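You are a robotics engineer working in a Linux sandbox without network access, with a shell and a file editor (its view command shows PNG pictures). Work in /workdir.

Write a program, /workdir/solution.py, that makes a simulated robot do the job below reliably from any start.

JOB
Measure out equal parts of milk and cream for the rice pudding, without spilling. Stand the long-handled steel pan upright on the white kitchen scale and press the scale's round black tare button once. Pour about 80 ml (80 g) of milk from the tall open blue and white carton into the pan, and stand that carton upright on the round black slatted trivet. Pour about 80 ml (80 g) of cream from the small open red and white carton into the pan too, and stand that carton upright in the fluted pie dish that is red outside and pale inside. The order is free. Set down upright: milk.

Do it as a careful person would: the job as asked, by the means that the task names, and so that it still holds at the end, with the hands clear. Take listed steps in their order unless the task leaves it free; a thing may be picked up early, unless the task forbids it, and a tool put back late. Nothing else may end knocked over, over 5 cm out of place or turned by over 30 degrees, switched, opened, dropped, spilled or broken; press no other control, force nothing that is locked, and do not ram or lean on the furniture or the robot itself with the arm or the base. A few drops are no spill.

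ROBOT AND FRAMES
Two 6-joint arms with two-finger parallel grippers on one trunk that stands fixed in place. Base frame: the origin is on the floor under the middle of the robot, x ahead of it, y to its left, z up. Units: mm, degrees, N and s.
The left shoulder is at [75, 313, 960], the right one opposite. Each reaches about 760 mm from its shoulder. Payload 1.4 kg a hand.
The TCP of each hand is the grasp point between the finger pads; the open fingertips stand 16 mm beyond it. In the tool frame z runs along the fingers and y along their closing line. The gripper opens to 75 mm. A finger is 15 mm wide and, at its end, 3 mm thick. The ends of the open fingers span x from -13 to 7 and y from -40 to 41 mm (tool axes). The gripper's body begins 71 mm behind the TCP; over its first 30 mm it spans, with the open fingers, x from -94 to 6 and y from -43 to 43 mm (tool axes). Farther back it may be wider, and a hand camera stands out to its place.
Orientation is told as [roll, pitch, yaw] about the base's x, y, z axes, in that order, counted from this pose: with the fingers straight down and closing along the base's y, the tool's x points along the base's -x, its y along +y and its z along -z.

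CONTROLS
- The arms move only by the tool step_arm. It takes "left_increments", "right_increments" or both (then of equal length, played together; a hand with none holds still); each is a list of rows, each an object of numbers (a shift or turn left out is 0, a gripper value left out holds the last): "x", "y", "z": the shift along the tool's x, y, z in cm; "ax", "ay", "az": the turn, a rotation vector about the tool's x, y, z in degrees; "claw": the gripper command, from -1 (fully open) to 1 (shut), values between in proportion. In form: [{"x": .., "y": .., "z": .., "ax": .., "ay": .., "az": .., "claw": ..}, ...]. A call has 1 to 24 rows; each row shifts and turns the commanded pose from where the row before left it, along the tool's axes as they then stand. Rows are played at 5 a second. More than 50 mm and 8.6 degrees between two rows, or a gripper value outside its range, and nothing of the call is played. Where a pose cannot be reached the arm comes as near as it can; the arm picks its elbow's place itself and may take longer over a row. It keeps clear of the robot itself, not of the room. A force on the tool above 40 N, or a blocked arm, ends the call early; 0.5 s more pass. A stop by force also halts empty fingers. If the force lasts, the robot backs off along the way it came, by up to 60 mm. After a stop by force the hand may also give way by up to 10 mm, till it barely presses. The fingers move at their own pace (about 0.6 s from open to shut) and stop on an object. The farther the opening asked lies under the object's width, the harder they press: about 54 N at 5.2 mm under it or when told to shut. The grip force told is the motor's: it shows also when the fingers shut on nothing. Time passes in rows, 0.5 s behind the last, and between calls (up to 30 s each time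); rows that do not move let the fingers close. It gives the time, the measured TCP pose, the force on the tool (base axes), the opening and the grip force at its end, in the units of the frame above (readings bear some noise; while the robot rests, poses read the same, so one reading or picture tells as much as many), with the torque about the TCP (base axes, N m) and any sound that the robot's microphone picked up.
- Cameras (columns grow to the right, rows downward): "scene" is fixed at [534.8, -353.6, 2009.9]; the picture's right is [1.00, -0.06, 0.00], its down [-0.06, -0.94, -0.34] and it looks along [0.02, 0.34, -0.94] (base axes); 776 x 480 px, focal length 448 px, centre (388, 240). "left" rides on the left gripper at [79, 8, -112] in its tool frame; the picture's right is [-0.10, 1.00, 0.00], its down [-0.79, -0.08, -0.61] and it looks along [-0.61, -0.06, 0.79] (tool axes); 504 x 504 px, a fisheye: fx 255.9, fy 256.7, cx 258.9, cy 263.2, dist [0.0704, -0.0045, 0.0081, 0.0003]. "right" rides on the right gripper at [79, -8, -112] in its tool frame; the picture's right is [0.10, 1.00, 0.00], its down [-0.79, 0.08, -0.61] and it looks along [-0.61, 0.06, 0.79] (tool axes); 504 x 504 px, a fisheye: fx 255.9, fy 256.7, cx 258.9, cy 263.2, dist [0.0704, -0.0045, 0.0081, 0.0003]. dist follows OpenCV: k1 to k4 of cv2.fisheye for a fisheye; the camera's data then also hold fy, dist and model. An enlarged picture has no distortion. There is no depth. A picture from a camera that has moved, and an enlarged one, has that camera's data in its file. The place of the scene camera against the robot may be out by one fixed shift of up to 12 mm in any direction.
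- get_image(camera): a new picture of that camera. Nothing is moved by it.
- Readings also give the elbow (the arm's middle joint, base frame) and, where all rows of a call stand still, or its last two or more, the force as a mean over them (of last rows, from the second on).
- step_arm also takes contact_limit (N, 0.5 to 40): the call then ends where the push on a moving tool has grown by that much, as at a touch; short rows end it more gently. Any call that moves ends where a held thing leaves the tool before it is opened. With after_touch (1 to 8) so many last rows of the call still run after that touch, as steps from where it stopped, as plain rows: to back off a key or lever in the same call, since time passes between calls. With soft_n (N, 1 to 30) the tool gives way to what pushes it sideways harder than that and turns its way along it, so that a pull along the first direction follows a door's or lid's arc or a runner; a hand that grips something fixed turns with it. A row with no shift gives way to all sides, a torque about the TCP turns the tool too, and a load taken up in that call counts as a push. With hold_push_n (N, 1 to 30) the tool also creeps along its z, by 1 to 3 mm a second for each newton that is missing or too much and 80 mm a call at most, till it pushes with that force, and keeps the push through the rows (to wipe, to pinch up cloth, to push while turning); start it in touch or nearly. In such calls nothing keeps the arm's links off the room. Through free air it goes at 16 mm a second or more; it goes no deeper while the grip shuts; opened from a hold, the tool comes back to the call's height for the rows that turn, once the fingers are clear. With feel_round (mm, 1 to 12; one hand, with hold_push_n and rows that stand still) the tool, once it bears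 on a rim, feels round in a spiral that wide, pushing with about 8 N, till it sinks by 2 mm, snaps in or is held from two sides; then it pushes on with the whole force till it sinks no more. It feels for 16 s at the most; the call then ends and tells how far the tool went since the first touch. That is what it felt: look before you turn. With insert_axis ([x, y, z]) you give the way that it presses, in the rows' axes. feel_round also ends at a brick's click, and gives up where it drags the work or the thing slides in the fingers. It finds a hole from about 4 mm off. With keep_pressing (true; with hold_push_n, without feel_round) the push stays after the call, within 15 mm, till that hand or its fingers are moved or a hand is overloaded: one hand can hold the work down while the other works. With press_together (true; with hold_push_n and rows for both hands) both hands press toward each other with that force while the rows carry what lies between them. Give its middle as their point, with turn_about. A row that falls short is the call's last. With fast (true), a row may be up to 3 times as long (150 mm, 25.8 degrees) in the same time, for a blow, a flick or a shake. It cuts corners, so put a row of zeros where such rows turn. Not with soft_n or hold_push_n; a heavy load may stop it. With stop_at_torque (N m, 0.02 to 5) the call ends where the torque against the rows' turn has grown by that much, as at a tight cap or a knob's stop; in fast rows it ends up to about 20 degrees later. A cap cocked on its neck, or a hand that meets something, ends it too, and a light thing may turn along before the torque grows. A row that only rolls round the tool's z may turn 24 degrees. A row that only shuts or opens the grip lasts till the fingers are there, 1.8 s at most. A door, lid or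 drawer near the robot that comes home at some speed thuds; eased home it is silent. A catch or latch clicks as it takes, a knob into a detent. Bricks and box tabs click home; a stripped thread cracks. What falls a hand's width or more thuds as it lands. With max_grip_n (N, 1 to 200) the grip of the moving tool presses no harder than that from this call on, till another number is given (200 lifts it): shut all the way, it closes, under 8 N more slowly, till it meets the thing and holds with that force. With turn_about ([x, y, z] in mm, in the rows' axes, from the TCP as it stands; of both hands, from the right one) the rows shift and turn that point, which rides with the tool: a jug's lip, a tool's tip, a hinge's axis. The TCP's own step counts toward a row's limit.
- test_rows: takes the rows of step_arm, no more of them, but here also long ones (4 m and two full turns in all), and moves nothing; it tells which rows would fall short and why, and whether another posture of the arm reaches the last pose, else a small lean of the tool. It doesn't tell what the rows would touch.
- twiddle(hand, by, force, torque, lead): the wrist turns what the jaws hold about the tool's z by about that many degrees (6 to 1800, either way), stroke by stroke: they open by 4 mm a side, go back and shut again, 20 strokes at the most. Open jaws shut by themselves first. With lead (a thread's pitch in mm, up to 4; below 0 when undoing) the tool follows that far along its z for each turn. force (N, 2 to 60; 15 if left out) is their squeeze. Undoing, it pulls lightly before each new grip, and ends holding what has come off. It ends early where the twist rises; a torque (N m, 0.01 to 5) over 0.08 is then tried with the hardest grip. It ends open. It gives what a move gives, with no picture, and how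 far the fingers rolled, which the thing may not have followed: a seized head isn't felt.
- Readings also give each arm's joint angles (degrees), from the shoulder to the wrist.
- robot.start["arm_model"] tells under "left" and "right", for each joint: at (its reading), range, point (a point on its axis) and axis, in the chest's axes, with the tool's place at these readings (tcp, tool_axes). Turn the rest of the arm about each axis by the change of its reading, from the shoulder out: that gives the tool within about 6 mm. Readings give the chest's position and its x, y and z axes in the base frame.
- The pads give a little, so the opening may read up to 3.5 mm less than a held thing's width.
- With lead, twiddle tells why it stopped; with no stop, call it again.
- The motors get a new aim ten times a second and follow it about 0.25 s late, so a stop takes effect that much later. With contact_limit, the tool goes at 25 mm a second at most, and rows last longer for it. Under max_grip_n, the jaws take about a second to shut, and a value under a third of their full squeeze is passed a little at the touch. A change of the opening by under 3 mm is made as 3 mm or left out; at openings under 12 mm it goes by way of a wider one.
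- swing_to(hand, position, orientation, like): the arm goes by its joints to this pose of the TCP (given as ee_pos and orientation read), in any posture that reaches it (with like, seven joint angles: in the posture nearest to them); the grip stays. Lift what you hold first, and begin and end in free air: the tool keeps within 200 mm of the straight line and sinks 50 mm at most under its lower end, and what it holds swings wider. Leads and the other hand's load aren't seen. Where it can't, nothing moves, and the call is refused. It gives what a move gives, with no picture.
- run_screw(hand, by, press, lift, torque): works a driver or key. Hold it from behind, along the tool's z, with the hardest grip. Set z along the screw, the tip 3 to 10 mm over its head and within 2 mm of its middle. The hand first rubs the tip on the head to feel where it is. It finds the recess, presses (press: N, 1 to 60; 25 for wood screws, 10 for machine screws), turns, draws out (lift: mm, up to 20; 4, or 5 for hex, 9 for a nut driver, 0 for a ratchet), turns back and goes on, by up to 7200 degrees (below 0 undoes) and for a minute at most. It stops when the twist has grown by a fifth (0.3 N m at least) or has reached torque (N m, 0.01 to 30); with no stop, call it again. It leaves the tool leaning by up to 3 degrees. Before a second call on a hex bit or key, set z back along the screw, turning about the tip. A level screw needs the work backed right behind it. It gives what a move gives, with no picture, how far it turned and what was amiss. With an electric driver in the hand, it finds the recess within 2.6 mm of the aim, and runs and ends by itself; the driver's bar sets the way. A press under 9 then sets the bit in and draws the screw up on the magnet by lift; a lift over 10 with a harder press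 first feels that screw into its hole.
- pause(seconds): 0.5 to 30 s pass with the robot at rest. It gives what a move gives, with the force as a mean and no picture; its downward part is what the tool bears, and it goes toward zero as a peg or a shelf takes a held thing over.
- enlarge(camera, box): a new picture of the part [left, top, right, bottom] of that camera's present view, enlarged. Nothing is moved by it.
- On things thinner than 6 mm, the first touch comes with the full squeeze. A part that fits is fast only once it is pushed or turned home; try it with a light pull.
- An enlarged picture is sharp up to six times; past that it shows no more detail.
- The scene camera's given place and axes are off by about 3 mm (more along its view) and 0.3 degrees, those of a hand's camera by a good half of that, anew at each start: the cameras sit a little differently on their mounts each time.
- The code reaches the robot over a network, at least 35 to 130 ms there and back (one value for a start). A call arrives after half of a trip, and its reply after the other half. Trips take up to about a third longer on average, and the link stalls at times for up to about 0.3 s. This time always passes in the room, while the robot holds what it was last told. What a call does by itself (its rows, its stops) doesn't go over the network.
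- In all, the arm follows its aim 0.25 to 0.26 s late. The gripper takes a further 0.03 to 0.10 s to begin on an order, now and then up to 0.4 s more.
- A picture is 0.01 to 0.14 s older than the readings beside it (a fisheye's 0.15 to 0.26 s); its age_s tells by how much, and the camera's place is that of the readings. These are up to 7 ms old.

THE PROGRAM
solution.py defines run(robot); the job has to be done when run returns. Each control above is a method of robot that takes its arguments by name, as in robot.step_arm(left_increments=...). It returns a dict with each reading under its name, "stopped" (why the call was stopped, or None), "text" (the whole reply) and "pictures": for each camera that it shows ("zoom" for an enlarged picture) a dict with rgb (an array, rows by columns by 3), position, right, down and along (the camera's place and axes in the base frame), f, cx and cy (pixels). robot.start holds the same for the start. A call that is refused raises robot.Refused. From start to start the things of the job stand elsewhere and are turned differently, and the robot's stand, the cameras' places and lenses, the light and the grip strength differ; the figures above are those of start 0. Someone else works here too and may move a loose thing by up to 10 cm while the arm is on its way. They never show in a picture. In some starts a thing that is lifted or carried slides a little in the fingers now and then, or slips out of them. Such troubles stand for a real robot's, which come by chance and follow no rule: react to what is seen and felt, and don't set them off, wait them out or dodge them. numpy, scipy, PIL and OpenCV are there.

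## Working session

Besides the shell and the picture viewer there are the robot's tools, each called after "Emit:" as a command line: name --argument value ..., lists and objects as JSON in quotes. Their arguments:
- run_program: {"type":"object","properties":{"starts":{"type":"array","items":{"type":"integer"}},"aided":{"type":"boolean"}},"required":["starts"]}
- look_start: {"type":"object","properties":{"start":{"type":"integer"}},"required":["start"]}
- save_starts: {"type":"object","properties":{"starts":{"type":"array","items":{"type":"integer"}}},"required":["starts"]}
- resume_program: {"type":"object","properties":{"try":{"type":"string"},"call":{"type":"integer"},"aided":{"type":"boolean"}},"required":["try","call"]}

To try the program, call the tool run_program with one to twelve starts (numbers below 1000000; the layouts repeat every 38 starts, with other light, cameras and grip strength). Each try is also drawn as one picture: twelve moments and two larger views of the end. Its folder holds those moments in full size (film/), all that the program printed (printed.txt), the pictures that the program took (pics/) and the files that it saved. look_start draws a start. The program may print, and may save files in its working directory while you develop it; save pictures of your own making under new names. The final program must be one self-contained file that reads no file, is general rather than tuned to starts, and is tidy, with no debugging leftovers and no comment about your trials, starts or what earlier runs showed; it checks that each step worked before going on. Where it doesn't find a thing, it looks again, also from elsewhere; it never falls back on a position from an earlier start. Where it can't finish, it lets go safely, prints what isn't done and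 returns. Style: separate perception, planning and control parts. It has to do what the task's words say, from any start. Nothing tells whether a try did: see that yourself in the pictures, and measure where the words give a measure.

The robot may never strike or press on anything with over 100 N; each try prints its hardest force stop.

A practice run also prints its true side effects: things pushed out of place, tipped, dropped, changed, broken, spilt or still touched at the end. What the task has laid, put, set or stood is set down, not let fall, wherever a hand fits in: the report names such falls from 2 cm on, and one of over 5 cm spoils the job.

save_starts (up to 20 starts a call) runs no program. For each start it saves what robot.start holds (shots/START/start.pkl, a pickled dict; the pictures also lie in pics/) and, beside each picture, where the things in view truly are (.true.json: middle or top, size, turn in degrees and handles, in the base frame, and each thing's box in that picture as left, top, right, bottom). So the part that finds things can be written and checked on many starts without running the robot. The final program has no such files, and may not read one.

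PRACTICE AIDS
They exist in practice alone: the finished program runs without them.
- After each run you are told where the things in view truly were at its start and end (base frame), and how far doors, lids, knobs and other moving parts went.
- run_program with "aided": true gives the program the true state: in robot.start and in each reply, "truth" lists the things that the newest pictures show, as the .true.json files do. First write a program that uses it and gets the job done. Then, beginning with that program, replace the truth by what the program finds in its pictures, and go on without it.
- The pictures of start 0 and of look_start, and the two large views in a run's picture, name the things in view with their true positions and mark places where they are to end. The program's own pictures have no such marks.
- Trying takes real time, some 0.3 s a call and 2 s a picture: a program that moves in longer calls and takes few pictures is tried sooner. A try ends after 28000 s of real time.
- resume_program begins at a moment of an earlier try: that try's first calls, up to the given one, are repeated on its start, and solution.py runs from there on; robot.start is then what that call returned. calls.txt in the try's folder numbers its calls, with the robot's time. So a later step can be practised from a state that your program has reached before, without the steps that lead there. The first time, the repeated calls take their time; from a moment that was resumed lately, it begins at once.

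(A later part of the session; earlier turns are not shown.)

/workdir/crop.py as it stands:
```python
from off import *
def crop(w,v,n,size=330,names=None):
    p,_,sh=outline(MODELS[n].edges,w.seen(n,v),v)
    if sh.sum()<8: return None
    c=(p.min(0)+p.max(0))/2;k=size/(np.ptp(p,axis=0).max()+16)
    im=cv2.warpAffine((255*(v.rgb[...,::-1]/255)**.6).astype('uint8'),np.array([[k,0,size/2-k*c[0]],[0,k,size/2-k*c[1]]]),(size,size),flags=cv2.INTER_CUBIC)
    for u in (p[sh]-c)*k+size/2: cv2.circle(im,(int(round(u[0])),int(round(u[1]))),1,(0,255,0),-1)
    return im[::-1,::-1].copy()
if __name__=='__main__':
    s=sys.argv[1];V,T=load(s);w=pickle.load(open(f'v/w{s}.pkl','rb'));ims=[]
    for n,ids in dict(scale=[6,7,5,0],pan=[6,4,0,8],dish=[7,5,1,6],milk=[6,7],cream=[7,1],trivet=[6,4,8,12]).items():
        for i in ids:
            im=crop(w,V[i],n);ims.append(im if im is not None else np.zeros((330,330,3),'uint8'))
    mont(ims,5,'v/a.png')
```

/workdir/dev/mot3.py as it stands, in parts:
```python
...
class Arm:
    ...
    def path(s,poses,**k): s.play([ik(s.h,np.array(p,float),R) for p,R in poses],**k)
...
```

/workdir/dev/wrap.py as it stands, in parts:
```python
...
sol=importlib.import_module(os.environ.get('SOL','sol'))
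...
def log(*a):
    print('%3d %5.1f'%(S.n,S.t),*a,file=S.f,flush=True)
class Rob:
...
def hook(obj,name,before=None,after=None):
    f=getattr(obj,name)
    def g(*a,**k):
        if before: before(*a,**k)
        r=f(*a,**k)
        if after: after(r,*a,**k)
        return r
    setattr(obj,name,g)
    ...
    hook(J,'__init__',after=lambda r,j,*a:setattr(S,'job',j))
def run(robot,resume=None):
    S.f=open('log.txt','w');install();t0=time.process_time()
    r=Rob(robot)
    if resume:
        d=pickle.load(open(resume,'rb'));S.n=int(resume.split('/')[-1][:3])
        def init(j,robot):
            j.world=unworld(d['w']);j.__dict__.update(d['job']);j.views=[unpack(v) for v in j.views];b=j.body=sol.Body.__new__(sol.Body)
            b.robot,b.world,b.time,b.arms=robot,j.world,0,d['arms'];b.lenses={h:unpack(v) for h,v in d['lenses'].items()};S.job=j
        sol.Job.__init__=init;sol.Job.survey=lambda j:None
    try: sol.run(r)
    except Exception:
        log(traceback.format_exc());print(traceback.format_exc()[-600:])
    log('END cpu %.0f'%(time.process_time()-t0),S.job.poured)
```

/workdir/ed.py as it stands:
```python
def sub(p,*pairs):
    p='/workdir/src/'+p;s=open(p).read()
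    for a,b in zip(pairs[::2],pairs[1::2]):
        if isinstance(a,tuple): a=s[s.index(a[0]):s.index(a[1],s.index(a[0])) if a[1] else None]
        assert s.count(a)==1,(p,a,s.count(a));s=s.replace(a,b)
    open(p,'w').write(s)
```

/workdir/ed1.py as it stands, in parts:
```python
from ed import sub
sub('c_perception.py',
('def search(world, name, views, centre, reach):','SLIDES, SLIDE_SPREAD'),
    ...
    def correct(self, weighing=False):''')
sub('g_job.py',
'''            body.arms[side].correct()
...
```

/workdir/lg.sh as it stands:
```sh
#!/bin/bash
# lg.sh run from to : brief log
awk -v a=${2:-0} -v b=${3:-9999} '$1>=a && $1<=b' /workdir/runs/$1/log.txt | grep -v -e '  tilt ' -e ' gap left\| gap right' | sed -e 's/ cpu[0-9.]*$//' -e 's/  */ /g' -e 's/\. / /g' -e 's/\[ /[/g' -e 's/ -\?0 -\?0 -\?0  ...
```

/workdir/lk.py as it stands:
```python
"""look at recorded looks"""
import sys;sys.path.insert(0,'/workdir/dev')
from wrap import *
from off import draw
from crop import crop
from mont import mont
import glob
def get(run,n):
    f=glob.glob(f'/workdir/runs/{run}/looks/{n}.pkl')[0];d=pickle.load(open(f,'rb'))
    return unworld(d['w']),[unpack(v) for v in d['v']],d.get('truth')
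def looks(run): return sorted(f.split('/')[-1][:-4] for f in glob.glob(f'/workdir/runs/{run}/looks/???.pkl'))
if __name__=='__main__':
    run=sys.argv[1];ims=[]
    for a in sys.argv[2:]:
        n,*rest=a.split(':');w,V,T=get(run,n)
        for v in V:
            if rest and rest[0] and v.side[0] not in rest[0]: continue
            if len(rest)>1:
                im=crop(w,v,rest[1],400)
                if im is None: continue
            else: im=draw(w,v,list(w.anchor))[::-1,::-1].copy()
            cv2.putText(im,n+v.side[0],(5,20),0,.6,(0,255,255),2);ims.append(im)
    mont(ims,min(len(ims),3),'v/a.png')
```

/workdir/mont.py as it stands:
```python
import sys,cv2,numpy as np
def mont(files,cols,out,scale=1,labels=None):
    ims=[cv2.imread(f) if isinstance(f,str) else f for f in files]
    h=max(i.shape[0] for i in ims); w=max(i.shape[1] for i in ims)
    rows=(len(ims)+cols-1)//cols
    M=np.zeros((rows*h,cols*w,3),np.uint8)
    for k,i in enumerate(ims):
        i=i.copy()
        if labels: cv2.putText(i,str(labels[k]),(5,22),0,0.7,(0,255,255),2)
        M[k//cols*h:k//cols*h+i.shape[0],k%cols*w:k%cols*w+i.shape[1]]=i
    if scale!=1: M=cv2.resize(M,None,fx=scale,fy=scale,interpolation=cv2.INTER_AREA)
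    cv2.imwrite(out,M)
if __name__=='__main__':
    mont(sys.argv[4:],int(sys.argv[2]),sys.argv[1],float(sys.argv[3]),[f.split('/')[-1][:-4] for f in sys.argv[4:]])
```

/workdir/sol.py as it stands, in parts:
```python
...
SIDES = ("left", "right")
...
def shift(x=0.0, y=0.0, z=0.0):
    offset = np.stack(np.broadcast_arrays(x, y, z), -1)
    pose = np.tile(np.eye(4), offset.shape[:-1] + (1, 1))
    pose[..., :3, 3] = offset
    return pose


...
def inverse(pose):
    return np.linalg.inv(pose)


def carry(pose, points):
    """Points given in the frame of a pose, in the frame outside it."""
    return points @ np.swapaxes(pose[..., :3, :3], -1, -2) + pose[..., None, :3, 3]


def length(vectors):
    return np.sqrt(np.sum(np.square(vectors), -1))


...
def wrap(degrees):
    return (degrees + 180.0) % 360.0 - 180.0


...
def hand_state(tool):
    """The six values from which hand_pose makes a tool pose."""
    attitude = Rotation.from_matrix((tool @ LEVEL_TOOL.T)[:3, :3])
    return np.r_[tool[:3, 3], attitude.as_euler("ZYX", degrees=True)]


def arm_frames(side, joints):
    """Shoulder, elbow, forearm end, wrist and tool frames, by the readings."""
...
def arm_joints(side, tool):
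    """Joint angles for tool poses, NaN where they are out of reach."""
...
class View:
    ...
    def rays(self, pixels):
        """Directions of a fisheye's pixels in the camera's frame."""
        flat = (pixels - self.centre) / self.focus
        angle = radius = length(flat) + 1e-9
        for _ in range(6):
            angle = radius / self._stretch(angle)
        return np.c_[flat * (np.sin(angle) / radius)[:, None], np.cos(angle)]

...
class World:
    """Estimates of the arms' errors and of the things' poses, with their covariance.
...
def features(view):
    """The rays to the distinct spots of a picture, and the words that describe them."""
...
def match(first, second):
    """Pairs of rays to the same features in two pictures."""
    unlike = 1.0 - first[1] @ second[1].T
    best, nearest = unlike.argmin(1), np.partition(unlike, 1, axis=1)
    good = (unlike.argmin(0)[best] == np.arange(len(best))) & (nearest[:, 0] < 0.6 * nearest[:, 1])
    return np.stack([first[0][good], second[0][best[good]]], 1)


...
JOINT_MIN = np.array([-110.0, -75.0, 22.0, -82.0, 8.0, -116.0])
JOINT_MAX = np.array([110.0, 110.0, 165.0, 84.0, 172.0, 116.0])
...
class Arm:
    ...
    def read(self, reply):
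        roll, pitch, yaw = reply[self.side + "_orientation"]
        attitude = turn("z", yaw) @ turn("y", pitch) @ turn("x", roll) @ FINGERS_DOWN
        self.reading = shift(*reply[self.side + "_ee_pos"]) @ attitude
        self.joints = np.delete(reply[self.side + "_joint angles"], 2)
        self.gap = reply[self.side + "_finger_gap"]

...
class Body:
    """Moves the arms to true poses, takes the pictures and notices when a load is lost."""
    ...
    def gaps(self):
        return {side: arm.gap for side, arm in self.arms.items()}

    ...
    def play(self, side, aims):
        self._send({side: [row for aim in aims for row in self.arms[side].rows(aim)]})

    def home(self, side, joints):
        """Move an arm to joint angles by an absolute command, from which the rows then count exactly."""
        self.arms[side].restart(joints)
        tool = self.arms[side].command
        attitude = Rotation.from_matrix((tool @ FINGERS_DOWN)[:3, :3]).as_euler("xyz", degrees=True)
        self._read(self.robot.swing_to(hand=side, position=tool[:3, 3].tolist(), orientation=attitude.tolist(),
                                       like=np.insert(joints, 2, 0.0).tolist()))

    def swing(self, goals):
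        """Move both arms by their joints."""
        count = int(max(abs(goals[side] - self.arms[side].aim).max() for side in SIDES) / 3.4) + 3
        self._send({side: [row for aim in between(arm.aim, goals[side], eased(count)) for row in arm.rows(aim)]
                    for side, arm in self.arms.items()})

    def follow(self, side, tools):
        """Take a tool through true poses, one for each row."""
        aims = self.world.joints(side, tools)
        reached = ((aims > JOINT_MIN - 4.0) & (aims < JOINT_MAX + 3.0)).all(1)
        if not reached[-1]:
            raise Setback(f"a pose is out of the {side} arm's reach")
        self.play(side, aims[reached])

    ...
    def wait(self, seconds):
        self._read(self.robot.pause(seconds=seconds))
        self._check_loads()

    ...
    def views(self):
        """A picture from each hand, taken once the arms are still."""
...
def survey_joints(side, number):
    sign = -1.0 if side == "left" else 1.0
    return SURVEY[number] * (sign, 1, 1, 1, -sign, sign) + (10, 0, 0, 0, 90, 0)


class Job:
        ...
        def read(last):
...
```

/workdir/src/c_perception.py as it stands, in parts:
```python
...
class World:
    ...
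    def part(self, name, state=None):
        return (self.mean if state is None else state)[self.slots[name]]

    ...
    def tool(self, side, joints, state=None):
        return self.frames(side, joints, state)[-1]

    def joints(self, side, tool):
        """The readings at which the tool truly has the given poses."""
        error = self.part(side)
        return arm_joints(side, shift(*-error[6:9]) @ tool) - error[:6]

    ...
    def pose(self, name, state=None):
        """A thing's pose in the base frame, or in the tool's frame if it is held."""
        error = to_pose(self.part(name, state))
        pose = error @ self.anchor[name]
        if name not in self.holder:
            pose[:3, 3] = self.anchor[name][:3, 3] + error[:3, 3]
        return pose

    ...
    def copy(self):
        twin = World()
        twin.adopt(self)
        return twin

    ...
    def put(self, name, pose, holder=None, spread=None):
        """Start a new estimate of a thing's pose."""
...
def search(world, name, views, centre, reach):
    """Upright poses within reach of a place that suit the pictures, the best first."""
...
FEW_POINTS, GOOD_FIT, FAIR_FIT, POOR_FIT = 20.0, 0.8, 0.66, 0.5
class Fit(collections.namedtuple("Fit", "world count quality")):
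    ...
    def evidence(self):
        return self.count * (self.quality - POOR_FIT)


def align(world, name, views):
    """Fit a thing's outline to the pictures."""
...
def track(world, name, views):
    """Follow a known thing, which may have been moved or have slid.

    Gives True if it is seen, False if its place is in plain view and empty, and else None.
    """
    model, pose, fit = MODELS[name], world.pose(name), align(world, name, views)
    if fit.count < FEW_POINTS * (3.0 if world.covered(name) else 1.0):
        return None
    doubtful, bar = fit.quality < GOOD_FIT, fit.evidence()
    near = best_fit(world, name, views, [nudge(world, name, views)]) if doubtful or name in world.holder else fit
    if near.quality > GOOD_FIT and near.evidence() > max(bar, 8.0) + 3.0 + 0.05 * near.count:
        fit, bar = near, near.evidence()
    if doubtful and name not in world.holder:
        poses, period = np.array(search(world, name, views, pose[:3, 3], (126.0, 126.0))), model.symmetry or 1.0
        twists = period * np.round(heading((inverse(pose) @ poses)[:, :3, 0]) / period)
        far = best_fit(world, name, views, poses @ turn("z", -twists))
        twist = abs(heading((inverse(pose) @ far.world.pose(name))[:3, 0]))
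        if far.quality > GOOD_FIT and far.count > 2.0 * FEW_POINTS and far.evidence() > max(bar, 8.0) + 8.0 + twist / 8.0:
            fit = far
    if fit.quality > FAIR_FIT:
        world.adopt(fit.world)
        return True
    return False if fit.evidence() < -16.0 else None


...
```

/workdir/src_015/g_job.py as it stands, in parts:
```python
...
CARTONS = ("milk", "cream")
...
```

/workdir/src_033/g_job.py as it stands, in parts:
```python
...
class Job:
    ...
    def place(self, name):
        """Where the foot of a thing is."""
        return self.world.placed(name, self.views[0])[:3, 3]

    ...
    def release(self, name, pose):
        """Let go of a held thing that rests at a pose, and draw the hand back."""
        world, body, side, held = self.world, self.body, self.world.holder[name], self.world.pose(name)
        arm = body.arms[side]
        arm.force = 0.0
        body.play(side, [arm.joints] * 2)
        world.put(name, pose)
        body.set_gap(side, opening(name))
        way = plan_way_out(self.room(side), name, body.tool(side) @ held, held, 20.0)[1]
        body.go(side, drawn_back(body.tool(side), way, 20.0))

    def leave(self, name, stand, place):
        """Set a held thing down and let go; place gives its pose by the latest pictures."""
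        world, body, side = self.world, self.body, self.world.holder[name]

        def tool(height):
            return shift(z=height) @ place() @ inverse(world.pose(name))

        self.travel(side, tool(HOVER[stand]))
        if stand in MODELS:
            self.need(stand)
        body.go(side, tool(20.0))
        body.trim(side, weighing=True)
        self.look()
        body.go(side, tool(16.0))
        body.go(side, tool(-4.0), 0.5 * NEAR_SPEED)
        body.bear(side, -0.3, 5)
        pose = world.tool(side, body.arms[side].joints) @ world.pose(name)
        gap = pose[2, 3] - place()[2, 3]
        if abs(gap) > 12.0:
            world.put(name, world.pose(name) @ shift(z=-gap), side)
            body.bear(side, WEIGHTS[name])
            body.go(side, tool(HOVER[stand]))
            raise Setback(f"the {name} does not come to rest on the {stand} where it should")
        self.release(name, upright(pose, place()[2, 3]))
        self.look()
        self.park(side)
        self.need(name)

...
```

View /workdir/v/a.png

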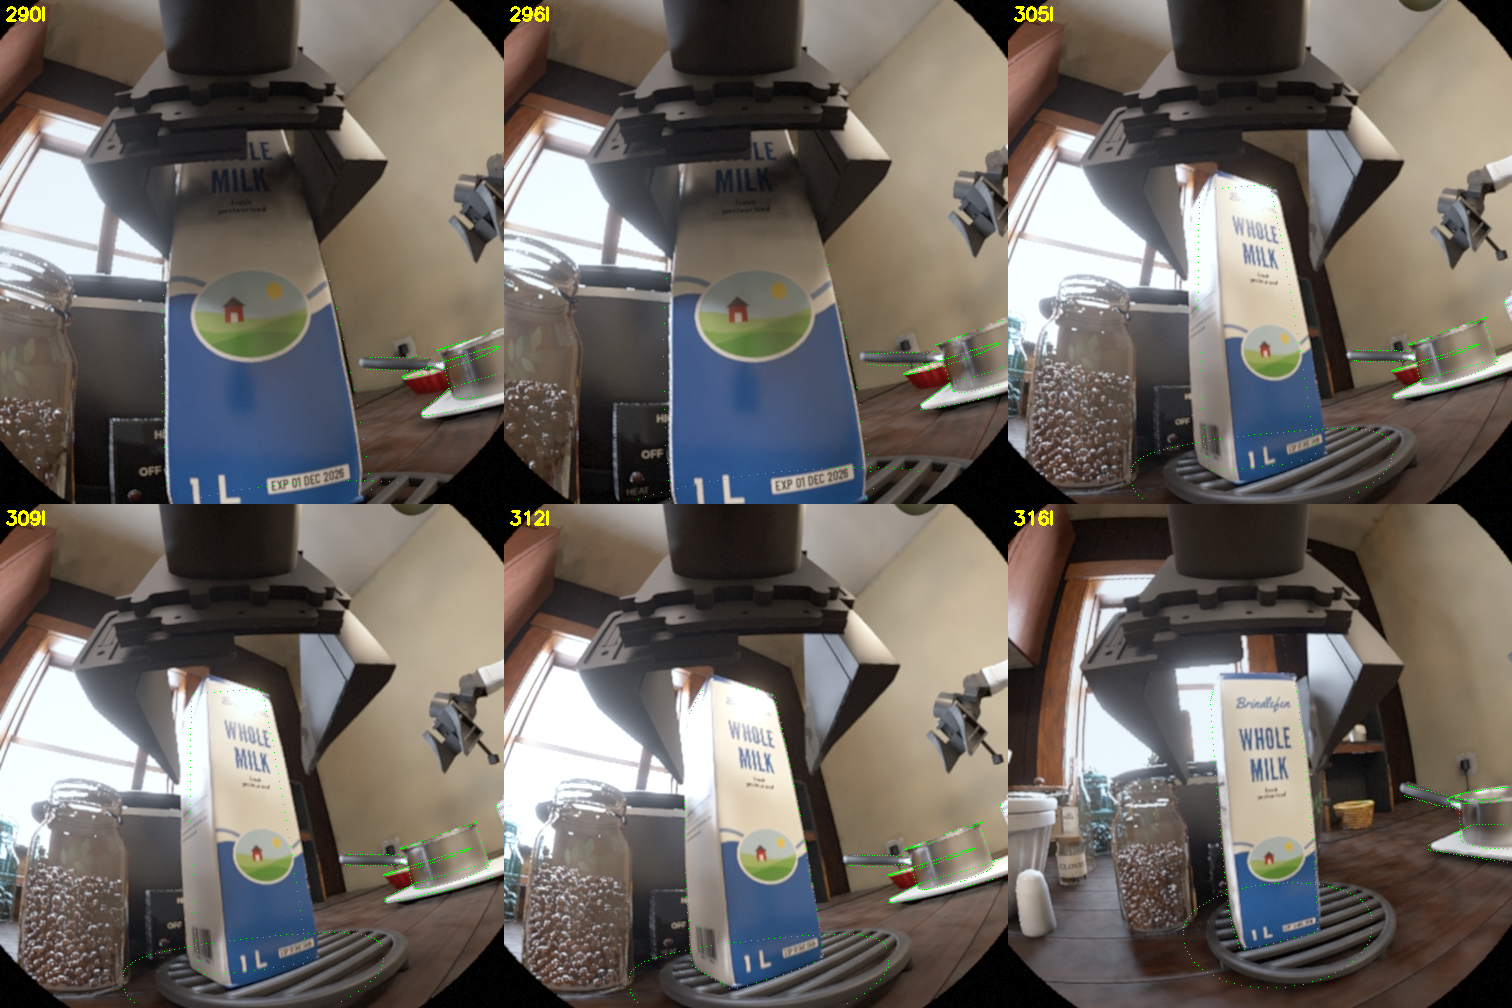

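```bash
cd /workdir; cat > q5.py <<'E'
from lk import *
import re
for r in sorted(sum([glob.glob(f'runs/{b}_start*') for b in sys.argv[1:]],[])):
    L=open(r+'/log.txt').read().split('\n');out=[];cur=None
    for i,l in enumerate(L):
        m=re.search(r'LEAVE (milk|cream)',l)
        if m: cur=m.group(1)
        if cur and 'bear' in l and 'F-0.3' in l:
            off=re.search(r'off \[([^\]]*)\]',l).group(1).split()
            g=re.search(r'go \w+ \[([^\]]*)\]',L[i-1]).group(1).split()
            g2=re.search(r'go \w+ \[([^\]]*)\]',L[i+1])
            lk_=[x for x in L[i:i+5] if ' look ' in x]
            d=re.search(r'D%s\[([^\]]*)\]'%cur[:3],lk_[0]) if lk_ else None
            d=d.group(1).split() if d else ['0']*6
            out.append('%s y %5s->%5s D(%5s %5s %5s)'%(cur[:3],g[1],g2.group(1).split()[1] if g2 else '?',d[0],d[1],d[5]));cur=None
    print(r[5:8],r[-3:],*out)
E
python3 q5.py 028 031 034
```

```text
028 102 mil y   -0.->  -2. D(  1.9  -1.7    6.) cre y   1.4->  1.7 D( -2.6  -4.4 -10.1)
028 108 mil y  -0.7-> -1.9 D(  1.7   0.3   2.3) cre y   0.6-> -0.5 D( -2.3   0.9   5.3)
028 114 mil y  -0.8-> -1.1 D(  2.5  -0.5    1.) cre y  -1.8-> -1.9 D(  4.5   1.8  -7.3)
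028 115 mil y   2.2->  2.6 D(    0     0     0) cre y  -1.5-> -3.2 D( -2.9   1.4   0.3)
028 117 mil y   -0.-> -0.1 D(  1.8   1.5   0.3) cre y   1.4->  0.7 D(  0.9   1.2   2.9)
028 123 mil y  -1.1-> -0.2 D(  -0.  -2.8  -7.5) cre y    1.->  1.4 D( -4.2  -6.6 -11.3)
028 125 mil y   0.6-> -0.2 D(  1.3  -15.  20.1) cre y   3.6->  1.6 D(    0     0     0)
028 127 mil y  -1.7-> -0.5 D(   1.   1.1   3.4) cre y   1.2->  0.8 D(  8.5   0.2  -8.7)
028 131 mil y  -0.8-> -1.2 D( 65.1  -1.2 -21.1) mil y   -1.-> -0.1 D(  9.6  -2.3 -12.8) cre y   1.9-> -0.3 D( -1.7   0.8   1.6)
028 141 mil y    1.->  1.1 D(  4.5  -0.6   2.3) cre y   0.9-> -1.2 D(  1.6  -2.9  -7.6)
028 150 mil y  -0.5-> -1.1 D(    0     0     0) cre y    0.-> -0.9 D(  1.2  -1.8   3.2) cre y  -1.7-> -0.2 D(    0     0     0)
028 152 mil y  -0.7-> -2.2 D(    0     0     0) cre y    0.->  0.3 D(  3.5   -1.  -0.6)
031 201 mil y  -0.1-> -0.7 D(    0     0     0) cre y   0.3->  0.7 D( -2.3  -7.3  -11.)
031 204 mil y   0.7-> -1.5 D(    0     0     0) cre y   1.2->   1. D(  1.4  -2.2   1.6)
031 206 mil y  -0.4-> -0.1 D(  0.6   0.4   1.5) cre y  -1.6->  0.1 D(    0     0     0)
031 207 mil y  -0.5-> -1.5 D(    0     0     0) cre y   0.9-> -2.2 D(  5.6  -1.7  -9.7)
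031 208
031 213 mil y   1.7->  1.1 D(  -5.   0.2  -0.5) cre y   0.9->  0.4 D(  2.9  -0.8   1.9)
031 215 mil y   0.2->  0.6 D(    0     0     0) cre y   0.9->  1.6 D( -5.7  -2.6 -11.2)
031 220 mil y  -1.1-> -1.7 D(  0.1  -3.8  -1.6) cre y  -0.1->  0.1 D(  0.1   4.8    2.)
031 222 mil y  -0.1->  0.3 D(    0     0     0) cre y   -2.->  0.1 D(  -3.  -3.3 -10.8)
031 230 mil y   2.1->  0.5 D( -0.7  -2.9   0.3) cre y  -1.1-> -2.1 D(  8.4  -0.5  -8.8)
031 232 mil y   0.7->  1.5 D( -5.9   0.6   6.7) cre y  -1.1-> -2.3 D(  0.2  -3.5   4.1)
031 235 mil y   0.9-> -0.4 D(  -1.   0.2   1.6) cre y   3.6->   1. D(  0.2   0.3    2.)
034 271 mil y  -0.5-> -0.6 D( -3.1  -2.9  -6.3) cre y  -1.7-> -2.6 D(  1.1  -3.6  -6.6)
034 272 mil y   0.1->  0.9 D(    0     0     0) cre y  -1.2->   1. D(   3.  -1.5   4.1)
034 274 mil y   2.1->  1.3 D(    0     0     0) cre y  -0.4->  0.8 D(  0.5   3.2   1.4)
034 276 mil y   -1.-> -0.3 D(    0     0     0) cre y  -0.3->  2.3 D( -2.8   1.4  -2.4)
034 278 mil y   2.3->  1.4 D(  -1.   1.8   0.2) cre y  -2.2-> -1.5 D(  0.2   2.6   2.7)
034 281 mil y   1.7-> -0.3 D(    0     0     0) cre y   2.2-> -0.5 D(  6.9  -1.9  -9.9)
034 285 mil y   1.7-> -0.1 D(    0     0     0) cre y   3.3->  1.6 D(    0     0     0)
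034 286 mil y   0.9->  0.2 D(    0     0     0) cre y  -0.6->  0.2 D( -1.7   0.9   1.9)
034 287 mil y  -1.4->  -1. D(    0     0     0) cre y   1.1->  2.4 D(  9.6  -2.8  -12.)
034 288 mil y  -0.3->  1.2 D( -2.4   3.2  -3.4) cre y  -0.5->  0.3 D(  -2.  -2.7   2.3)
034 290 mil y   0.1->  -2. D(-13.2    3.  29.5) cre y  -0.5-> -0.7 D(    0     0     0)
034 294 mil y    1.-> -0.1 D(    0     0     0) cre y    0.->  1.7 D(  7.4  -2.8  -4.7)
```

```bash
cd /workdir; cat > q6.py <<'E'
import re
T={271:(21,79),272:(148,41),274:(-86,167),276:(-61,147),278:(-176,-101),281:(162,-121),285:(-33,-86),286:(-6,-12),287:(-121,62),288:(-54,-48),290:(88,88),294:(-123,-99)}
for s,t in T.items():
    L=open(f'runs/034_start{s}/log.txt').read().split('\n');cur=None;h={}
    for l in L:
        m=re.search(r'LEAVE (milk|cream)',l)
        if m: cur=m.group(1)
        if 'TAKE' in l: cur=None
        m=re.search(r'held\[[^|]*\|(-?\d+)',l)
        if cur and m: h[cur]=int(m.group(1))
    print(s,[(t[k]-h[n]+45)%90-45 for k,n in enumerate(('milk','cream'))])
E
python3 q6.py; grep -n 'left_' runs/034_start290/calls.txt | head -2; sed -n '297,303p' runs/034_start290/calls.txt | cut -c1-260; W=230 ./lg.sh 028_start125 285 330 | grep -A9 'LEAVE milk' | cut -c1-200; grep -A12 'LEAVE milk' runs/028_start131/log.txt | head -14 | sed 's/  */ /g' | cut -c1-220
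```

```text
271 [-9, 1]
272 [0, 1]
274 [1, 1]
276 [-1, 4]
278 [0, 2]
281 [1, -1]
285 [0, 0]
286 [0, 1]
287 [4, 0]
288 [-5, 1]
290 [30, -1]
294 [0, 2]
297 326.5 s step_arm
298 328.5 s step_arm
299 330.2 s step_arm
300 331.2 s step_arm
301 332.8 s step_arm
302 336.1 s step_arm
303 337.2 s pause
285 309.1 LEAVE milk trivet [606 340 918|-33 l0.3]
285 309.1 route left (575 141 1074|-36 8 0) (587 353 1071|-33 8 0)
289 315.2 look PRI 0:100 dis 32:65/66/55/59/31/0 cre 0:0 sca 116:101 pan 173:96 tri 45:101 Dtri[-2.8 -3.8 0.1 -0. 0. 0.1] held[609 342 952|-33 l0.3] F2.1 gap63.2 cpu1.0
290 317.7 go left [-2.5 2.9 -0.3 -0.3 -0.1 0.2] gap63
292 319.7 trim left off [ 0.1 -0. -1.2] bias [ 0.2 -0.1 0.8 0.2 0.4 0.1] F2.2
295 320.8 look PRI 0:100 dis 40:73/80/81/54/42/30/39 cre 0:0 sca 118:103 pan 168:96 tri 45:103 Dmil[-5.5 -0.3 -1. -0.5 0.7 -0. ] Dtri[-2.1 -2.5 0. -0. 0. 0.1] held[599 340 935|-33 l1.3] F2.2 gap62.9 cpu1.3
296 323.4 go left [ 2.3 0.8 -0.6 -0.2 0.1 -0.1] gap63
297 325.4 go left [ 1.7 -0.8 0.2 -0.1 0.1 -0.3] gap63
298 327.0 bear left off [-0.4 -0. -4. ] F-0.3
301 333.5 go left [ 6.9 -1.2 0.9 -0.1 0.6 -1. ] gap75
308 339.9 !!! Lost milk
308 339.9 look dis 39:72/80/73 mil 144:36/62/107/76 cre 0:0 sca 137:103 pan 173:98 tri 85:111 dis 39:77/81/77 mil 144:36/62/105/78 cre 0:0 sca 137:103 pan 173:99 tri 87:112 Dmil[ 65.1 -1.2 0. -0. 0. -21.1] Dtri[-0.5 2. 0
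308 339.9 FIND milk
--
```

```bash
cd /workdir; cat > q7.py <<'E'
from lk import *
import re
rows=[]
for r in sorted(sum([glob.glob(f'runs/{b}_start*') for b in sys.argv[1:]],[])):
    L=open(r+'/log.txt').read().split('\n');cur=None
    for i,l in enumerate(L):
        if 'LEAVE milk' in l: cur=i
        if cur and 'bear' in l and 'F-0.3' in l:
            ls=[x for x in L[cur:i] if ' look ' in x];a,b=['%03d'%int(x.split()[0]) for x in ls[-2:]]
            nxt=[x for x in L[i:i+5] if ' look ' in x][0]
            R=r[5:];c=[n for n in looks(R) if int(n)>int(l.split()[0])][0]
            (w0,V0,_),(w1,V1,_),(w2,V2,_)=[get(R,n) for n in(a,b,c)]
            side=w1.holder['milk'];q0,q1,q2=[V[0].joints[side] for V in(V0,V1,V2)]
            d=re.search(r'Dmil\[([^\]]*)\]',nxt);d=d.group(1).split() if d else ['0']*6
            h=hand_state(w1.tool(side,q1))
            rows.append((h[3],'%s head %4.0f dip %2.0f  J1 before %+.2f retreat %+.1f J5 %+.1f  gap %.1f D(%s %s %s)'%(r[5:8]+r[-4:],h[3],h[4],q1[0]-q0[0],q2[0]-q1[0],q2[4]-q1[4],V1[0].gaps[side],d[0],d[1],d[5])));cur=None
for _,s in sorted(rows): print(s)
E
python3 q7.py 028 031 034
```

```text
031t201 head  -45 dip  6  J1 before -0.10 retreat -9.6 J5 -9.9  gap 66.2 D(0 0 0)
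034t287 head  -35 dip  6  J1 before -0.10 retreat -9.2 J5 -9.1  gap 66.6 D(0 0 0)
028t152 head  -34 dip  6  J1 before +0.10 retreat -10.3 J5 -10.8  gap 66.5 D(0 0 0)
031t213 head  -33 dip 11  J1 before -0.20 retreat -8.6 J5 -8.2  gap 66.1 D(-5. 0.2 -0.5)
028t131 head  -33 dip  8  J1 before +0.50 retreat -8.9 J5 -8.2  gap 62.9 D(65.1 -1.2 -21.1)
031t230 head  -33 dip  3  J1 before -0.10 retreat -9.5 J5 -8.8  gap 64.4 D(-0.7 -2.9 0.3)
034t294 head  -33 dip  1  J1 before -0.10 retreat -9.4 J5 -9.4  gap 66.1 D(0 0 0)
034t285 head  -33 dip  6  J1 before -0.40 retreat -9.1 J5 -8.5  gap 66.2 D(0 0 0)
028t150 head  -33 dip  6  J1 before -0.20 retreat -11.1 J5 -11.2  gap 66.1 D(0 0 0)
034t272 head  -32 dip  6  J1 before -0.30 retreat -9.0 J5 -8.9  gap 65.7 D(0 0 0)
031t207 head  -32 dip  5  J1 before +0.10 retreat -10.0 J5 -9.5  gap 65.5 D(0 0 0)
034t290 head  -32 dip  6  J1 before -0.10 retreat -9.0 J5 -8.8  gap 66.4 D(-13.2 3. 29.5)
028t125 head  -31 dip 19  J1 before -0.40 retreat -7.7 J5 -7.6  gap 68.1 D(1.3 -15. 20.1)
031t204 head  -27 dip  6  J1 before -0.30 retreat -9.0 J5 -8.5  gap 66.5 D(0 0 0)
028t114 head  -21 dip  7  J1 before +0.10 retreat -8.1 J5 -8.3  gap 66.3 D(2.5 -0.5 1.)
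034t281 head  -19 dip  7  J1 before -0.20 retreat -4.3 J5 -4.0  gap 66.1 D(0 0 0)
028t102 head  -15 dip  5  J1 before -0.10 retreat -7.9 J5 -8.1  gap 66.5 D(1.9 -1.7 6.)
031t235 head   -9 dip  6  J1 before -0.40 retreat -3.2 J5 -3.2  gap 66.4 D(-1. 0.2 1.6)
028t108 head   -9 dip  7  J1 before -0.20 retreat -4.3 J5 -4.2  gap 65.7 D(1.7 0.3 2.3)
028t141 head   -8 dip  7  J1 before +0.10 retreat -6.2 J5 -6.1  gap 64.0 D(4.5 -0.6 2.3)
034t286 head   -6 dip  6  J1 before -0.10 retreat +0.4 J5 +1.0  gap 66.3 D(0 0 0)
031t206 head   -3 dip  6  J1 before +0.50 retreat -3.8 J5 -3.8  gap 66.3 D(0.6 0.4 1.5)
028t117 head   -2 dip  6  J1 before -0.20 retreat +0.0 J5 +0.0  gap 65.2 D(1.8 1.5 0.3)
031t222 head    3 dip  7  J1 before -0.40 retreat -0.8 J5 -1.3  gap 65.6 D(0 0 0)
034t274 head    4 dip  7  J1 before -0.20 retreat -0.1 J5 +0.5  gap 63.6 D(0 0 0)
028t131 head    4 dip  5  J1 before -0.10 retreat -0.7 J5 -0.8  gap 69.4 D(9.6 -2.3 -12.8)
034t278 head    4 dip  6  J1 before +0.20 retreat -0.7 J5 -0.6  gap 66.2 D(-1. 1.8 0.2)
028t115 head    4 dip  5  J1 before -0.30 retreat -0.2 J5 +0.1  gap 65.8 D(0 0 0)
031t232 head   13 dip  6  J1 before +0.10 retreat +4.6 J5 +3.9  gap 66.2 D(-5.9 0.6 6.7)
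031t215 head   17 dip  7  J1 before +0.00 retreat +3.5 J5 +3.7  gap 66.3 D(0 0 0)
031t220 head   28 dip  6  J1 before +0.00 retreat +5.5 J5 +5.4  gap 66.2 D(0.1 -3.8 -1.6)
034t276 head   29 dip 12  J1 before +0.20 retreat +7.9 J5 +7.3  gap 66.2 D(0 0 0)
034t271 head   29 dip  7  J1 before -0.10 retreat +7.2 J5 +6.7  gap 66.2 D(-3.1 -2.9 -6.3)
028t127 head   31 dip  5  J1 before +0.20 retreat +7.9 J5 +8.3  gap 66.2 D(1. 1.1 3.4)
034t288 head   41 dip  5  J1 before -0.40 retreat +9.1 J5 +8.6  gap 66.3 D(-2.4 3.2 -3.4)
028t123 head   41 dip  7  J1 before -0.30 retreat +9.1 J5 +9.0  gap 65.8 D(-0. -2.8 -7.5)
```

```bash
cd /workdir; cat > q8.py <<'E'
# J-offset jumps between consecutive looks versus change of direction
from lk import *
res=[]
for r in sorted(sum([glob.glob(f'runs/{b}') for b in sys.argv[2:]],[])):
    R=r[5:];ns=looks(R)[7:];prev=None;sense={s:np.zeros(6) for s in SIDES};last={s:None for s in SIDES}
    wref=None
    for n in ns[:34]:
        w,V,_=get(R,n)
        if prev is not None:
            for v in V:
                s=v.side;dq=v.joints[s]-prev[s]
                if abs(dq).max()<0.05: continue
                if w.holder or abs(dq[0])<1.5: last[s]=None;continue
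                if wref is None or not all(length(wref.pose(k)[:3,3]-w.pose(k)[:3,3])<15 for k in('scale','dish')): wref=w.copy()
                t=wref.copy();C=np.zeros(len(t.mean))+1e-4
                C[t.slots[s][:6]]=np.square([0.5,0.2,0.2,0.3,0.1,0.3]);t.covariance=np.diag(C);cnt=0
                for k in('scale','dish','cream'):
                    f=align(t,k,[v])
                    if f.quality>0.85 and f.count>30: t=f.world;cnt+=1
                if cnt>=2:
                    res.append((R,s,id(wref),np.sign(dq[0]),t.part(s)[0]-wref.part(s)[0],np.sqrt(t.covariance[t.slots[s][0],t.slots[s][0]])))
        prev=V[0].joints
    for s in SIDES:
        a=[[x[4] for x in res if x[0]==R and x[1]==s and x[3]==g] for g in(1,-1)]
        if all(len(x)>=2 for x in a): print(R,s,'play %.2f'%(np.median(a[1])-np.median(a[0])),[len(x) for x in a],np.round([np.std(x) for x in a],2).tolist(),flush=True)
E
(python3 q8.py x '034_start27*' > o0.txt 2>&1 &); python3 q8.py x '034_start2[89]*' >o1.txt 2>&1; sleep 3; cat o0.txt o1.txt
```

```text
034_start274 left play 0.06 [2, 2] [0.13, 0.05]
034_start276 left play 0.25 [3, 3] [0.2, 0.06]
```

```bash
cd /workdir; cat > solution.py <<'E'
import sys; sys.path.insert(0,'/workdir')
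from sol import *
def run(robot):
    cv2.setNumThreads(1)
    w=World();b=Body(robot,w)
    raised = {side: shift(z=max(0.0, 1015.0 - arm.reading[2, 3])) @ arm.reading for side, arm in b.arms.items()}
    b.swing({side: arm_joints(side, raised[side]).clip(JOINT_MIN, JOINT_MAX) for side in SIDES})
    for side in SIDES: b.home(side, survey_joints(side, 0))
    Q={s:survey_joints(s,6) for s in SIDES};b.swing(Q)
    out={s:[] for s in SIDES}
    for j in (0,0,4,5,3):
        V=[]
        for g in (1,-1):
            b.swing({s:Q[s]+3.0*g*np.eye(6)[j] for s in SIDES});b.swing(Q);b.wait(0.7);V.append(b.views())
        for k,s in enumerate(SIDES):
            v0,v1=V[0][k],V[1][k];rays=match(features(v0),features(v1))
            def cam(v,d): return arm_frames(s,v.joints[s]+d*np.eye(6)[j])[-1]@v.mount
            def miss(p):
                A,B=cam(v0,p[0]/2),cam(v1,-p[0]/2)
                pts=A[:3,3]+900*rays[:,0]@A[:3,:3].T;q=carry(inverse(B),pts);q/=length(q)[:,None]
                return (q-rays[:,1]).ravel()*256
            r=least_squares(miss,[0.0],loss='cauchy',f_scale=0.3)
            out[s].append('J%d %.2f (rd %.2f)'%(j+1,r.x[0],(v0.joints[s]-v1.joints[s])[j]))
    for s in SIDES: print(s,*out[s])
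E
```

```text
(no output)
```

Emit:
run_program --starts '[290,271,125,272]' --aided true

```text
start 290: the program ran to its end; ended at 59 s after 64 calls; force stops 0; side effects: none; picture: runs/035_start290/film.png
truly, at the start (base frame, mm): milk pan middle [483.0, 325.0, 949.0], turned 90.0 degrees; kitchen scale pan top [588.0, -20.0, 918.0], turned -90.0 degrees; kitchen scale tare button middle [484.0, -75.0, 919.0], slid to -0.0 (shut 0.0, open 2.0); milk carton middle [654.0, 140.0, 1016.0], turned 100.0 degrees; trivet middle [615.0, 330.0, 909.0], turned -90.0 degrees; heavy cream carton middle [464.0, -298.0, 966.0], turned 130.0 degrees; pie dish middle [732.0, -324.0, 922.0], turned -1.0 degrees; lid middle [450.0, 750.0, 905.0], turned -90.0 degrees; dish cupboard drawer middle [596.0, -276.0, 779.0], slid to -0.0 (shut 0.0, open 465.0); kitchen scale middle [570.0, -20.0, 909.0], turned -90.0 degrees; cinnamon sugar jar middle [694.0, 470.0, 981.0], turned -90.0 degrees; left pantry cupboard door middle [401.0, 648.0, 510.0], turned to 0.0 degrees (shut 0.0, open 108.0); slow cooker dial middle [703.0, 350.0, 943.0], turned to 0.0 degrees (shut 0.0, open 180.0); mixing bowl middle [711.0, 726.0, 974.0], turned -90.0 degrees; mesh strainer middle [670.0, 759.0, 1018.0], turned -38.0 degrees
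truly, at the end (base frame, mm): milk pan middle [483.0, 325.0, 949.0], turned 90.0 degrees; kitchen scale pan top [588.0, -20.0, 918.0], turned -90.0 degrees; kitchen scale tare button middle [484.0, -75.0, 919.0], slid to -0.0 (shut 0.0, open 2.0); milk carton middle [654.0, 140.0, 1016.0], turned 100.0 degrees; trivet middle [615.0, 330.0, 909.0], turned -90.0 degrees; heavy cream carton middle [464.0, -298.0, 966.0], turned 130.0 degrees; pie dish middle [732.0, -324.0, 922.0], turned -1.0 degrees; kitchen scale middle [570.0, -20.0, 909.0], turned -90.0 degrees; slow cooker dial middle [703.0, 350.0, 943.0], turned to 0.0 degrees (shut 0.0, open 180.0)
truly, parts that move: kitchen scale tare button slides from 0 (shut) to 2 (open) mm: -0 at the start, -0 to -0 on the way, -0 at the end; dish cupboard drawer slides from 0 (shut) to 465 (open) mm: -0 at the start, -0 to -0 on the way, -0 at the end; left pantry cupboard door turns from 0 (shut) to 108 (open) degrees: 0 at the start, 0 to 0 on the way, 0 at the end; slow cooker dial turns from 0 (shut) to 180 (open) degrees: 0 at the start, 0 to 0 on the way, 0 at the end
left J1 0.27 (rd 0.00) J1 0.30 (rd 0.20) J5 0.19 (rd 0.20) J6 0.12 (rd 0.10) J4 0.03 (rd 0.30)
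right J1 0.28 (rd -0.20) J1 0.33 (rd 0.20) J5 0.17 (rd 0.50) J6 0.04 (rd -0.20) J4 0.09 (rd 0.60)

start 271: the program ran to its end; ended at 60 s after 64 calls; force stops 0; side effects: none; picture: runs/035_start271/film.png
truly, at the start (base frame, mm): milk pan middle [483.0, 325.0, 949.0], turned 90.0 degrees; kitchen scale pan top [588.0, -20.0, 918.0], turned -90.0 degrees; kitchen scale tare button middle [484.0, -75.0, 919.0], slid to -0.0 (shut 0.0, open 2.0); milk carton middle [558.0, 122.0, 1016.0], turned 12.0 degrees; trivet middle [615.0, 330.0, 909.0], turned -90.0 degrees; heavy cream carton middle [449.0, -188.0, 966.0], turned 74.0 degrees; pie dish middle [740.0, -297.0, 922.0], turned 104.0 degrees; lid middle [450.0, 650.0, 905.0], turned -90.0 degrees; lid middle [450.0, 750.0, 905.0], turned -90.0 degrees; dish cupboard drawer middle [596.0, -276.0, 779.0], slid to -0.0 (shut 0.0, open 465.0); salt shaker middle [666.0, 606.0, 935.0], turned -90.0 degrees; kitchen scale middle [570.0, -20.0, 909.0], turned -90.0 degrees; cinnamon sugar jar middle [694.0, 470.0, 981.0], turned -90.0 degrees; left pantry cupboard door middle [401.0, 648.0, 510.0], turned to 0.0 degrees (shut 0.0, open 108.0); mixing bowl middle [711.0, 726.0, 974.0], turned -90.0 degrees; mesh strainer middle [670.0, 759.0, 1018.0], turned -38.0 degrees
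truly, at the end (base frame, mm): milk pan middle [483.0, 325.0, 949.0], turned 90.0 degrees; kitchen scale pan top [588.0, -20.0, 918.0], turned -90.0 degrees; kitchen scale tare button middle [484.0, -75.0, 919.0], slid to -0.0 (shut 0.0, open 2.0); milk carton middle [558.0, 122.0, 1016.0], turned 12.0 degrees; trivet middle [615.0, 330.0, 909.0], turned -90.0 degrees; heavy cream carton middle [449.0, -188.0, 966.0], turned 74.0 degrees; pie dish middle [740.0, -297.0, 922.0], turned 104.0 degrees; kitchen scale middle [570.0, -20.0, 909.0], turned -90.0 degrees; slow cooker dial middle [703.0, 350.0, 943.0], turned to 0.0 degrees (shut 0.0, open 180.0)
truly, parts that move: kitchen scale tare button slides from 0 (shut) to 2 (open) mm: -0 at the start, -0 to -0 on the way, -0 at the end; dish cupboard drawer slides from 0 (shut) to 465 (open) mm: -0 at the start, -0 to -0 on the way, -0 at the end; left pantry cupboard door turns from 0 (shut) to 108 (open) degrees: 0 at the start, 0 to 0 on the way, 0 at the end; slow cooker dial turns from 0 (shut) to 180 (open) degrees: 0 at the start, 0 to 0 on the way, 0 at the end
left J1 0.23 (rd -0.40) J1 0.26 (rd -0.20) J5 0.14 (rd 0.20) J6 0.08 (rd 0.00) J4 -0.01 (rd 0.70)
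right J1 0.25 (rd -0.10) J1 0.24 (rd -0.20) J5 -0.02 (rd -0.30) J6 0.02 (rd 0.10) J4 0.02 (rd 0.10)

start 125: the program ran to its end; ended at 63 s after 64 calls; force stops 0; side effects: none; picture: runs/035_start125/film.png
truly, at the start (base frame, mm): milk pan middle [483.0, 225.0, 949.0], turned 90.0 degrees; kitchen scale pan top [588.0, -120.0, 918.0], turned -90.0 degrees; kitchen scale tare button middle [484.0, -175.0, 919.0], slid to -0.0 (shut 0.0, open 2.0); milk carton middle [622.0, 78.0, 1016.0], turned -119.0 degrees; trivet middle [615.0, 230.0, 909.0], turned -90.0 degrees; heavy cream carton middle [464.0, -336.0, 966.0], turned 75.0 degrees; pie dish middle [737.0, -377.0, 922.0], turned -86.0 degrees; lid middle [450.0, 550.0, 905.0], turned -90.0 degrees; kitchen scale middle [570.0, -120.0, 909.0], turned -90.0 degrees; dish cupboard drawer middle [596.0, -376.0, 779.0], slid to -0.0 (shut 0.0, open 465.0); lid middle [450.0, 650.0, 905.0], turned -90.0 degrees; cinnamon sugar jar middle [694.0, 370.0, 981.0], turned -90.0 degrees; slow cooker dial middle [703.0, 250.0, 943.0], turned to 0.0 degrees (shut 0.0, open 180.0); salt shaker middle [666.0, 506.0, 935.0], turned -90.0 degrees; right pantry cupboard door middle [401.0, 98.0, 510.0], turned to 0.0 degrees (shut 0.0, open 108.0)
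truly, at the end (base frame, mm): milk pan middle [483.0, 225.0, 949.0], turned 90.0 degrees; kitchen scale pan top [588.0, -120.0, 918.0], turned -90.0 degrees; kitchen scale tare button middle [484.0, -175.0, 919.0], slid to -0.0 (shut 0.0, open 2.0); milk carton middle [622.0, 78.0, 1016.0], turned -119.0 degrees; trivet middle [615.0, 230.0, 909.0], turned -90.0 degrees; heavy cream carton middle [464.0, -336.0, 966.0], turned 75.0 degrees; pie dish middle [737.0, -377.0, 922.0], turned -86.0 degrees; kitchen scale middle [570.0, -120.0, 909.0], turned -90.0 degrees; lid middle [450.0, 550.0, 905.0], turned -90.0 degrees; cinnamon sugar jar middle [694.0, 370.0, 981.0], turned -90.0 degrees; slow cooker dial middle [703.0, 250.0, 943.0], turned to 0.0 degrees (shut 0.0, open 180.0)
truly, parts that move: kitchen scale tare button slides from 0 (shut) to 2 (open) mm: -0 at the start, -0 to -0 on the way, -0 at the end; dish cupboard drawer slides from 0 (shut) to 465 (open) mm: -0 at the start, -0 to -0 on the way, -0 at the end; slow cooker dial turns from 0 (shut) to 180 (open) degrees: 0 at the start, 0 to 0 on the way, 0 at the end; right pantry cupboard door turns from 0 (shut) to 108 (open) degrees: 0 at the start, 0 to 0 on the way, 0 at the end
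left J1 0.28 (rd 0.20) J1 0.34 (rd 0.30) J5 0.37 (rd 0.50) J6 0.09 (rd 0.50) J4 0.02 (rd 0.40)
right J1 0.24 (rd -0.30) J1 0.24 (rd -0.30) J5 0.32 (rd 0.40) J6 0.07 (rd 0.00) J4 0.13 (rd 0.70)

start 272: the program ran to its end; ended at 58 s after 64 calls; force stops 0; side effects: none; picture: runs/035_start272/film.png
truly, at the start (base frame, mm): milk pan middle [483.0, 325.0, 949.0], turned 90.0 degrees; kitchen scale pan top [588.0, -20.0, 918.0], turned -90.0 degrees; kitchen scale tare button middle [484.0, -75.0, 919.0], slid to -0.0 (shut 0.0, open 2.0); milk carton middle [624.0, 149.0, 1016.0], turned 174.0 degrees; trivet middle [615.0, 330.0, 909.0], turned -90.0 degrees; heavy cream carton middle [508.0, -231.0, 966.0], turned 3.0 degrees; pie dish middle [710.0, -282.0, 922.0], turned -165.0 degrees; lid middle [450.0, 750.0, 905.0], turned -90.0 degrees; dish cupboard drawer middle [596.0, -276.0, 779.0], slid to -0.0 (shut 0.0, open 465.0); salt shaker middle [666.0, 606.0, 935.0], turned -90.0 degrees; kitchen scale middle [570.0, -20.0, 909.0], turned -90.0 degrees; left pantry cupboard door middle [401.0, 648.0, 510.0], turned to 0.0 degrees (shut 0.0, open 108.0); cinnamon sugar jar middle [694.0, 470.0, 981.0], turned -90.0 degrees; mixing bowl middle [711.0, 726.0, 974.0], turned -90.0 degrees; mesh strainer middle [670.0, 759.0, 1018.0], turned -38.0 degrees; slow cooker dial middle [703.0, 350.0, 943.0], turned to 0.0 degrees (shut 0.0, open 180.0)
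truly, at the end (base frame, mm): milk pan middle [483.0, 325.0, 949.0], turned 90.0 degrees; kitchen scale pan top [588.0, -20.0, 918.0], turned -90.0 degrees; kitchen scale tare button middle [484.0, -75.0, 919.0], slid to -0.0 (shut 0.0, open 2.0); milk carton middle [624.0, 149.0, 1016.0], turned 174.0 degrees; trivet middle [615.0, 330.0, 909.0], turned -90.0 degrees; heavy cream carton middle [508.0, -231.0, 966.0], turned 3.0 degrees; pie dish middle [710.0, -282.0, 922.0], turned -165.0 degrees; kitchen scale middle [570.0, -20.0, 909.0], turned -90.0 degrees; slow cooker dial middle [703.0, 350.0, 943.0], turned to 0.0 degrees (shut 0.0, open 180.0)
truly, parts that move: kitchen scale tare button slides from 0 (shut) to 2 (open) mm: -0 at the start, -0 to -0 on the way, -0 at the end; dish cupboard drawer slides from 0 (shut) to 465 (open) mm: -0 at the start, -0 to -0 on the way, -0 at the end; left pantry cupboard door turns from 0 (shut) to 108 (open) degrees: 0 at the start, 0 to 0 on the way, 0 at the end; slow cooker dial turns from 0 (shut) to 180 (open) degrees: 0 at the start, 0 to 0 on the way, 0 at the end
left J1 0.36 (rd 0.00) J1 0.30 (rd 0.10) J5 0.30 (rd 0.30) J6 0.02 (rd -0.10) J4 0.05 (rd 0.70)
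right J1 0.26 (rd 0.10) J1 0.29 (rd 0.00) J5 0.04 (rd -0.10) J6 0.07 (rd -0.20) J4 0.04 (rd 0.20)
```

```bash
cd /workdir; cat > ed2.py <<'E'
from ed import sub
sub('g_job.py',
'''        arm.force = 0.0
        body.play(side, [arm.joints] * 2)
        world.put(name, pose)
''','''        arm.force, aim = 0.0, body.tool(side)
        body.follow(side, shift(z=[(world.tool(side, arm.joints) - aim)[2, 3]] * 2) @ aim)
        world.put(name, pose)
''',
'''        """Set a held thing down and let go; place gives its pose by the latest pictures."""
        world, body, side = self.world, self.body, self.world.holder[name]

        def tool(height):
            return shift(z=height) @ place() @ inverse(world.pose(name))
''','''        """Set a held thing down and let go; place gives its pose by the latest pictures.

        A carton comes down a little backward, so that the joints have taken up their play when the hand draws back.
        """
        world, body, side = self.world, self.body, self.world.holder[name]

        def tool(height):
            resting = place() @ inverse(world.pose(name))
            ahead = 0.4 * (min(height, 16.0) - 6.0) if name in CARTONS else 0.0
            return shift(*ahead * resting[:2, 2], height) @ resting
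''')
sub('c_perception.py',
'''    if near.quality > GOOD_FIT and near.evidence() > max(bar, 8.0) + 3.0 + 0.05 * near.count:
''','''    margin = 3.0 + 0.05 * near.count if model.symmetry else 12.0
    if near.quality > GOOD_FIT and near.evidence() > max(bar, 8.0) + margin:
''')
E
python3 ed2.py; ./build.sh; python3 - <<'E'
s=open('/workdir/dev/wrap.py').read()
s=s.replace("def run(robot,resume=None):","def run(robot,resume=None,stop=None):")
s=s.replace("    r=Rob(robot)\n","""    r=Rob(robot)
    if stop:
        def halt(j,*a):
            if stop(j): raise RuntimeError('dev stop')
        hook(sol.Job,'step',before=halt)
""")
open('/workdir/dev/wrap.py','w').write(s)
E
for s in 290 271 288; do grep 'LEAVE milk' runs/034_start$s/log.txt; done; cat > rs.sh <<'E'
#!/bin/bash
cat > /workdir/solution.py <<X
import sys; sys.path.insert(0,'/workdir/dev')
import wrap
def run(robot): wrap.run(robot,resume='/workdir/runs/$1/looks/$2s.pkl',stop=lambda j: ${3:-False})
X
E
chmod +x rs.sh; ./rs.sh 034_start290 286 "j.stands('milk')"
```

```text
286 312.7 LEAVE milk trivet [615 355 918|-32 l0.0]
300 328.5 LEAVE milk trivet [617 343 918|29 l0.2]
297 325.6 LEAVE milk trivet [610 336 918|131 l0.2]
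```

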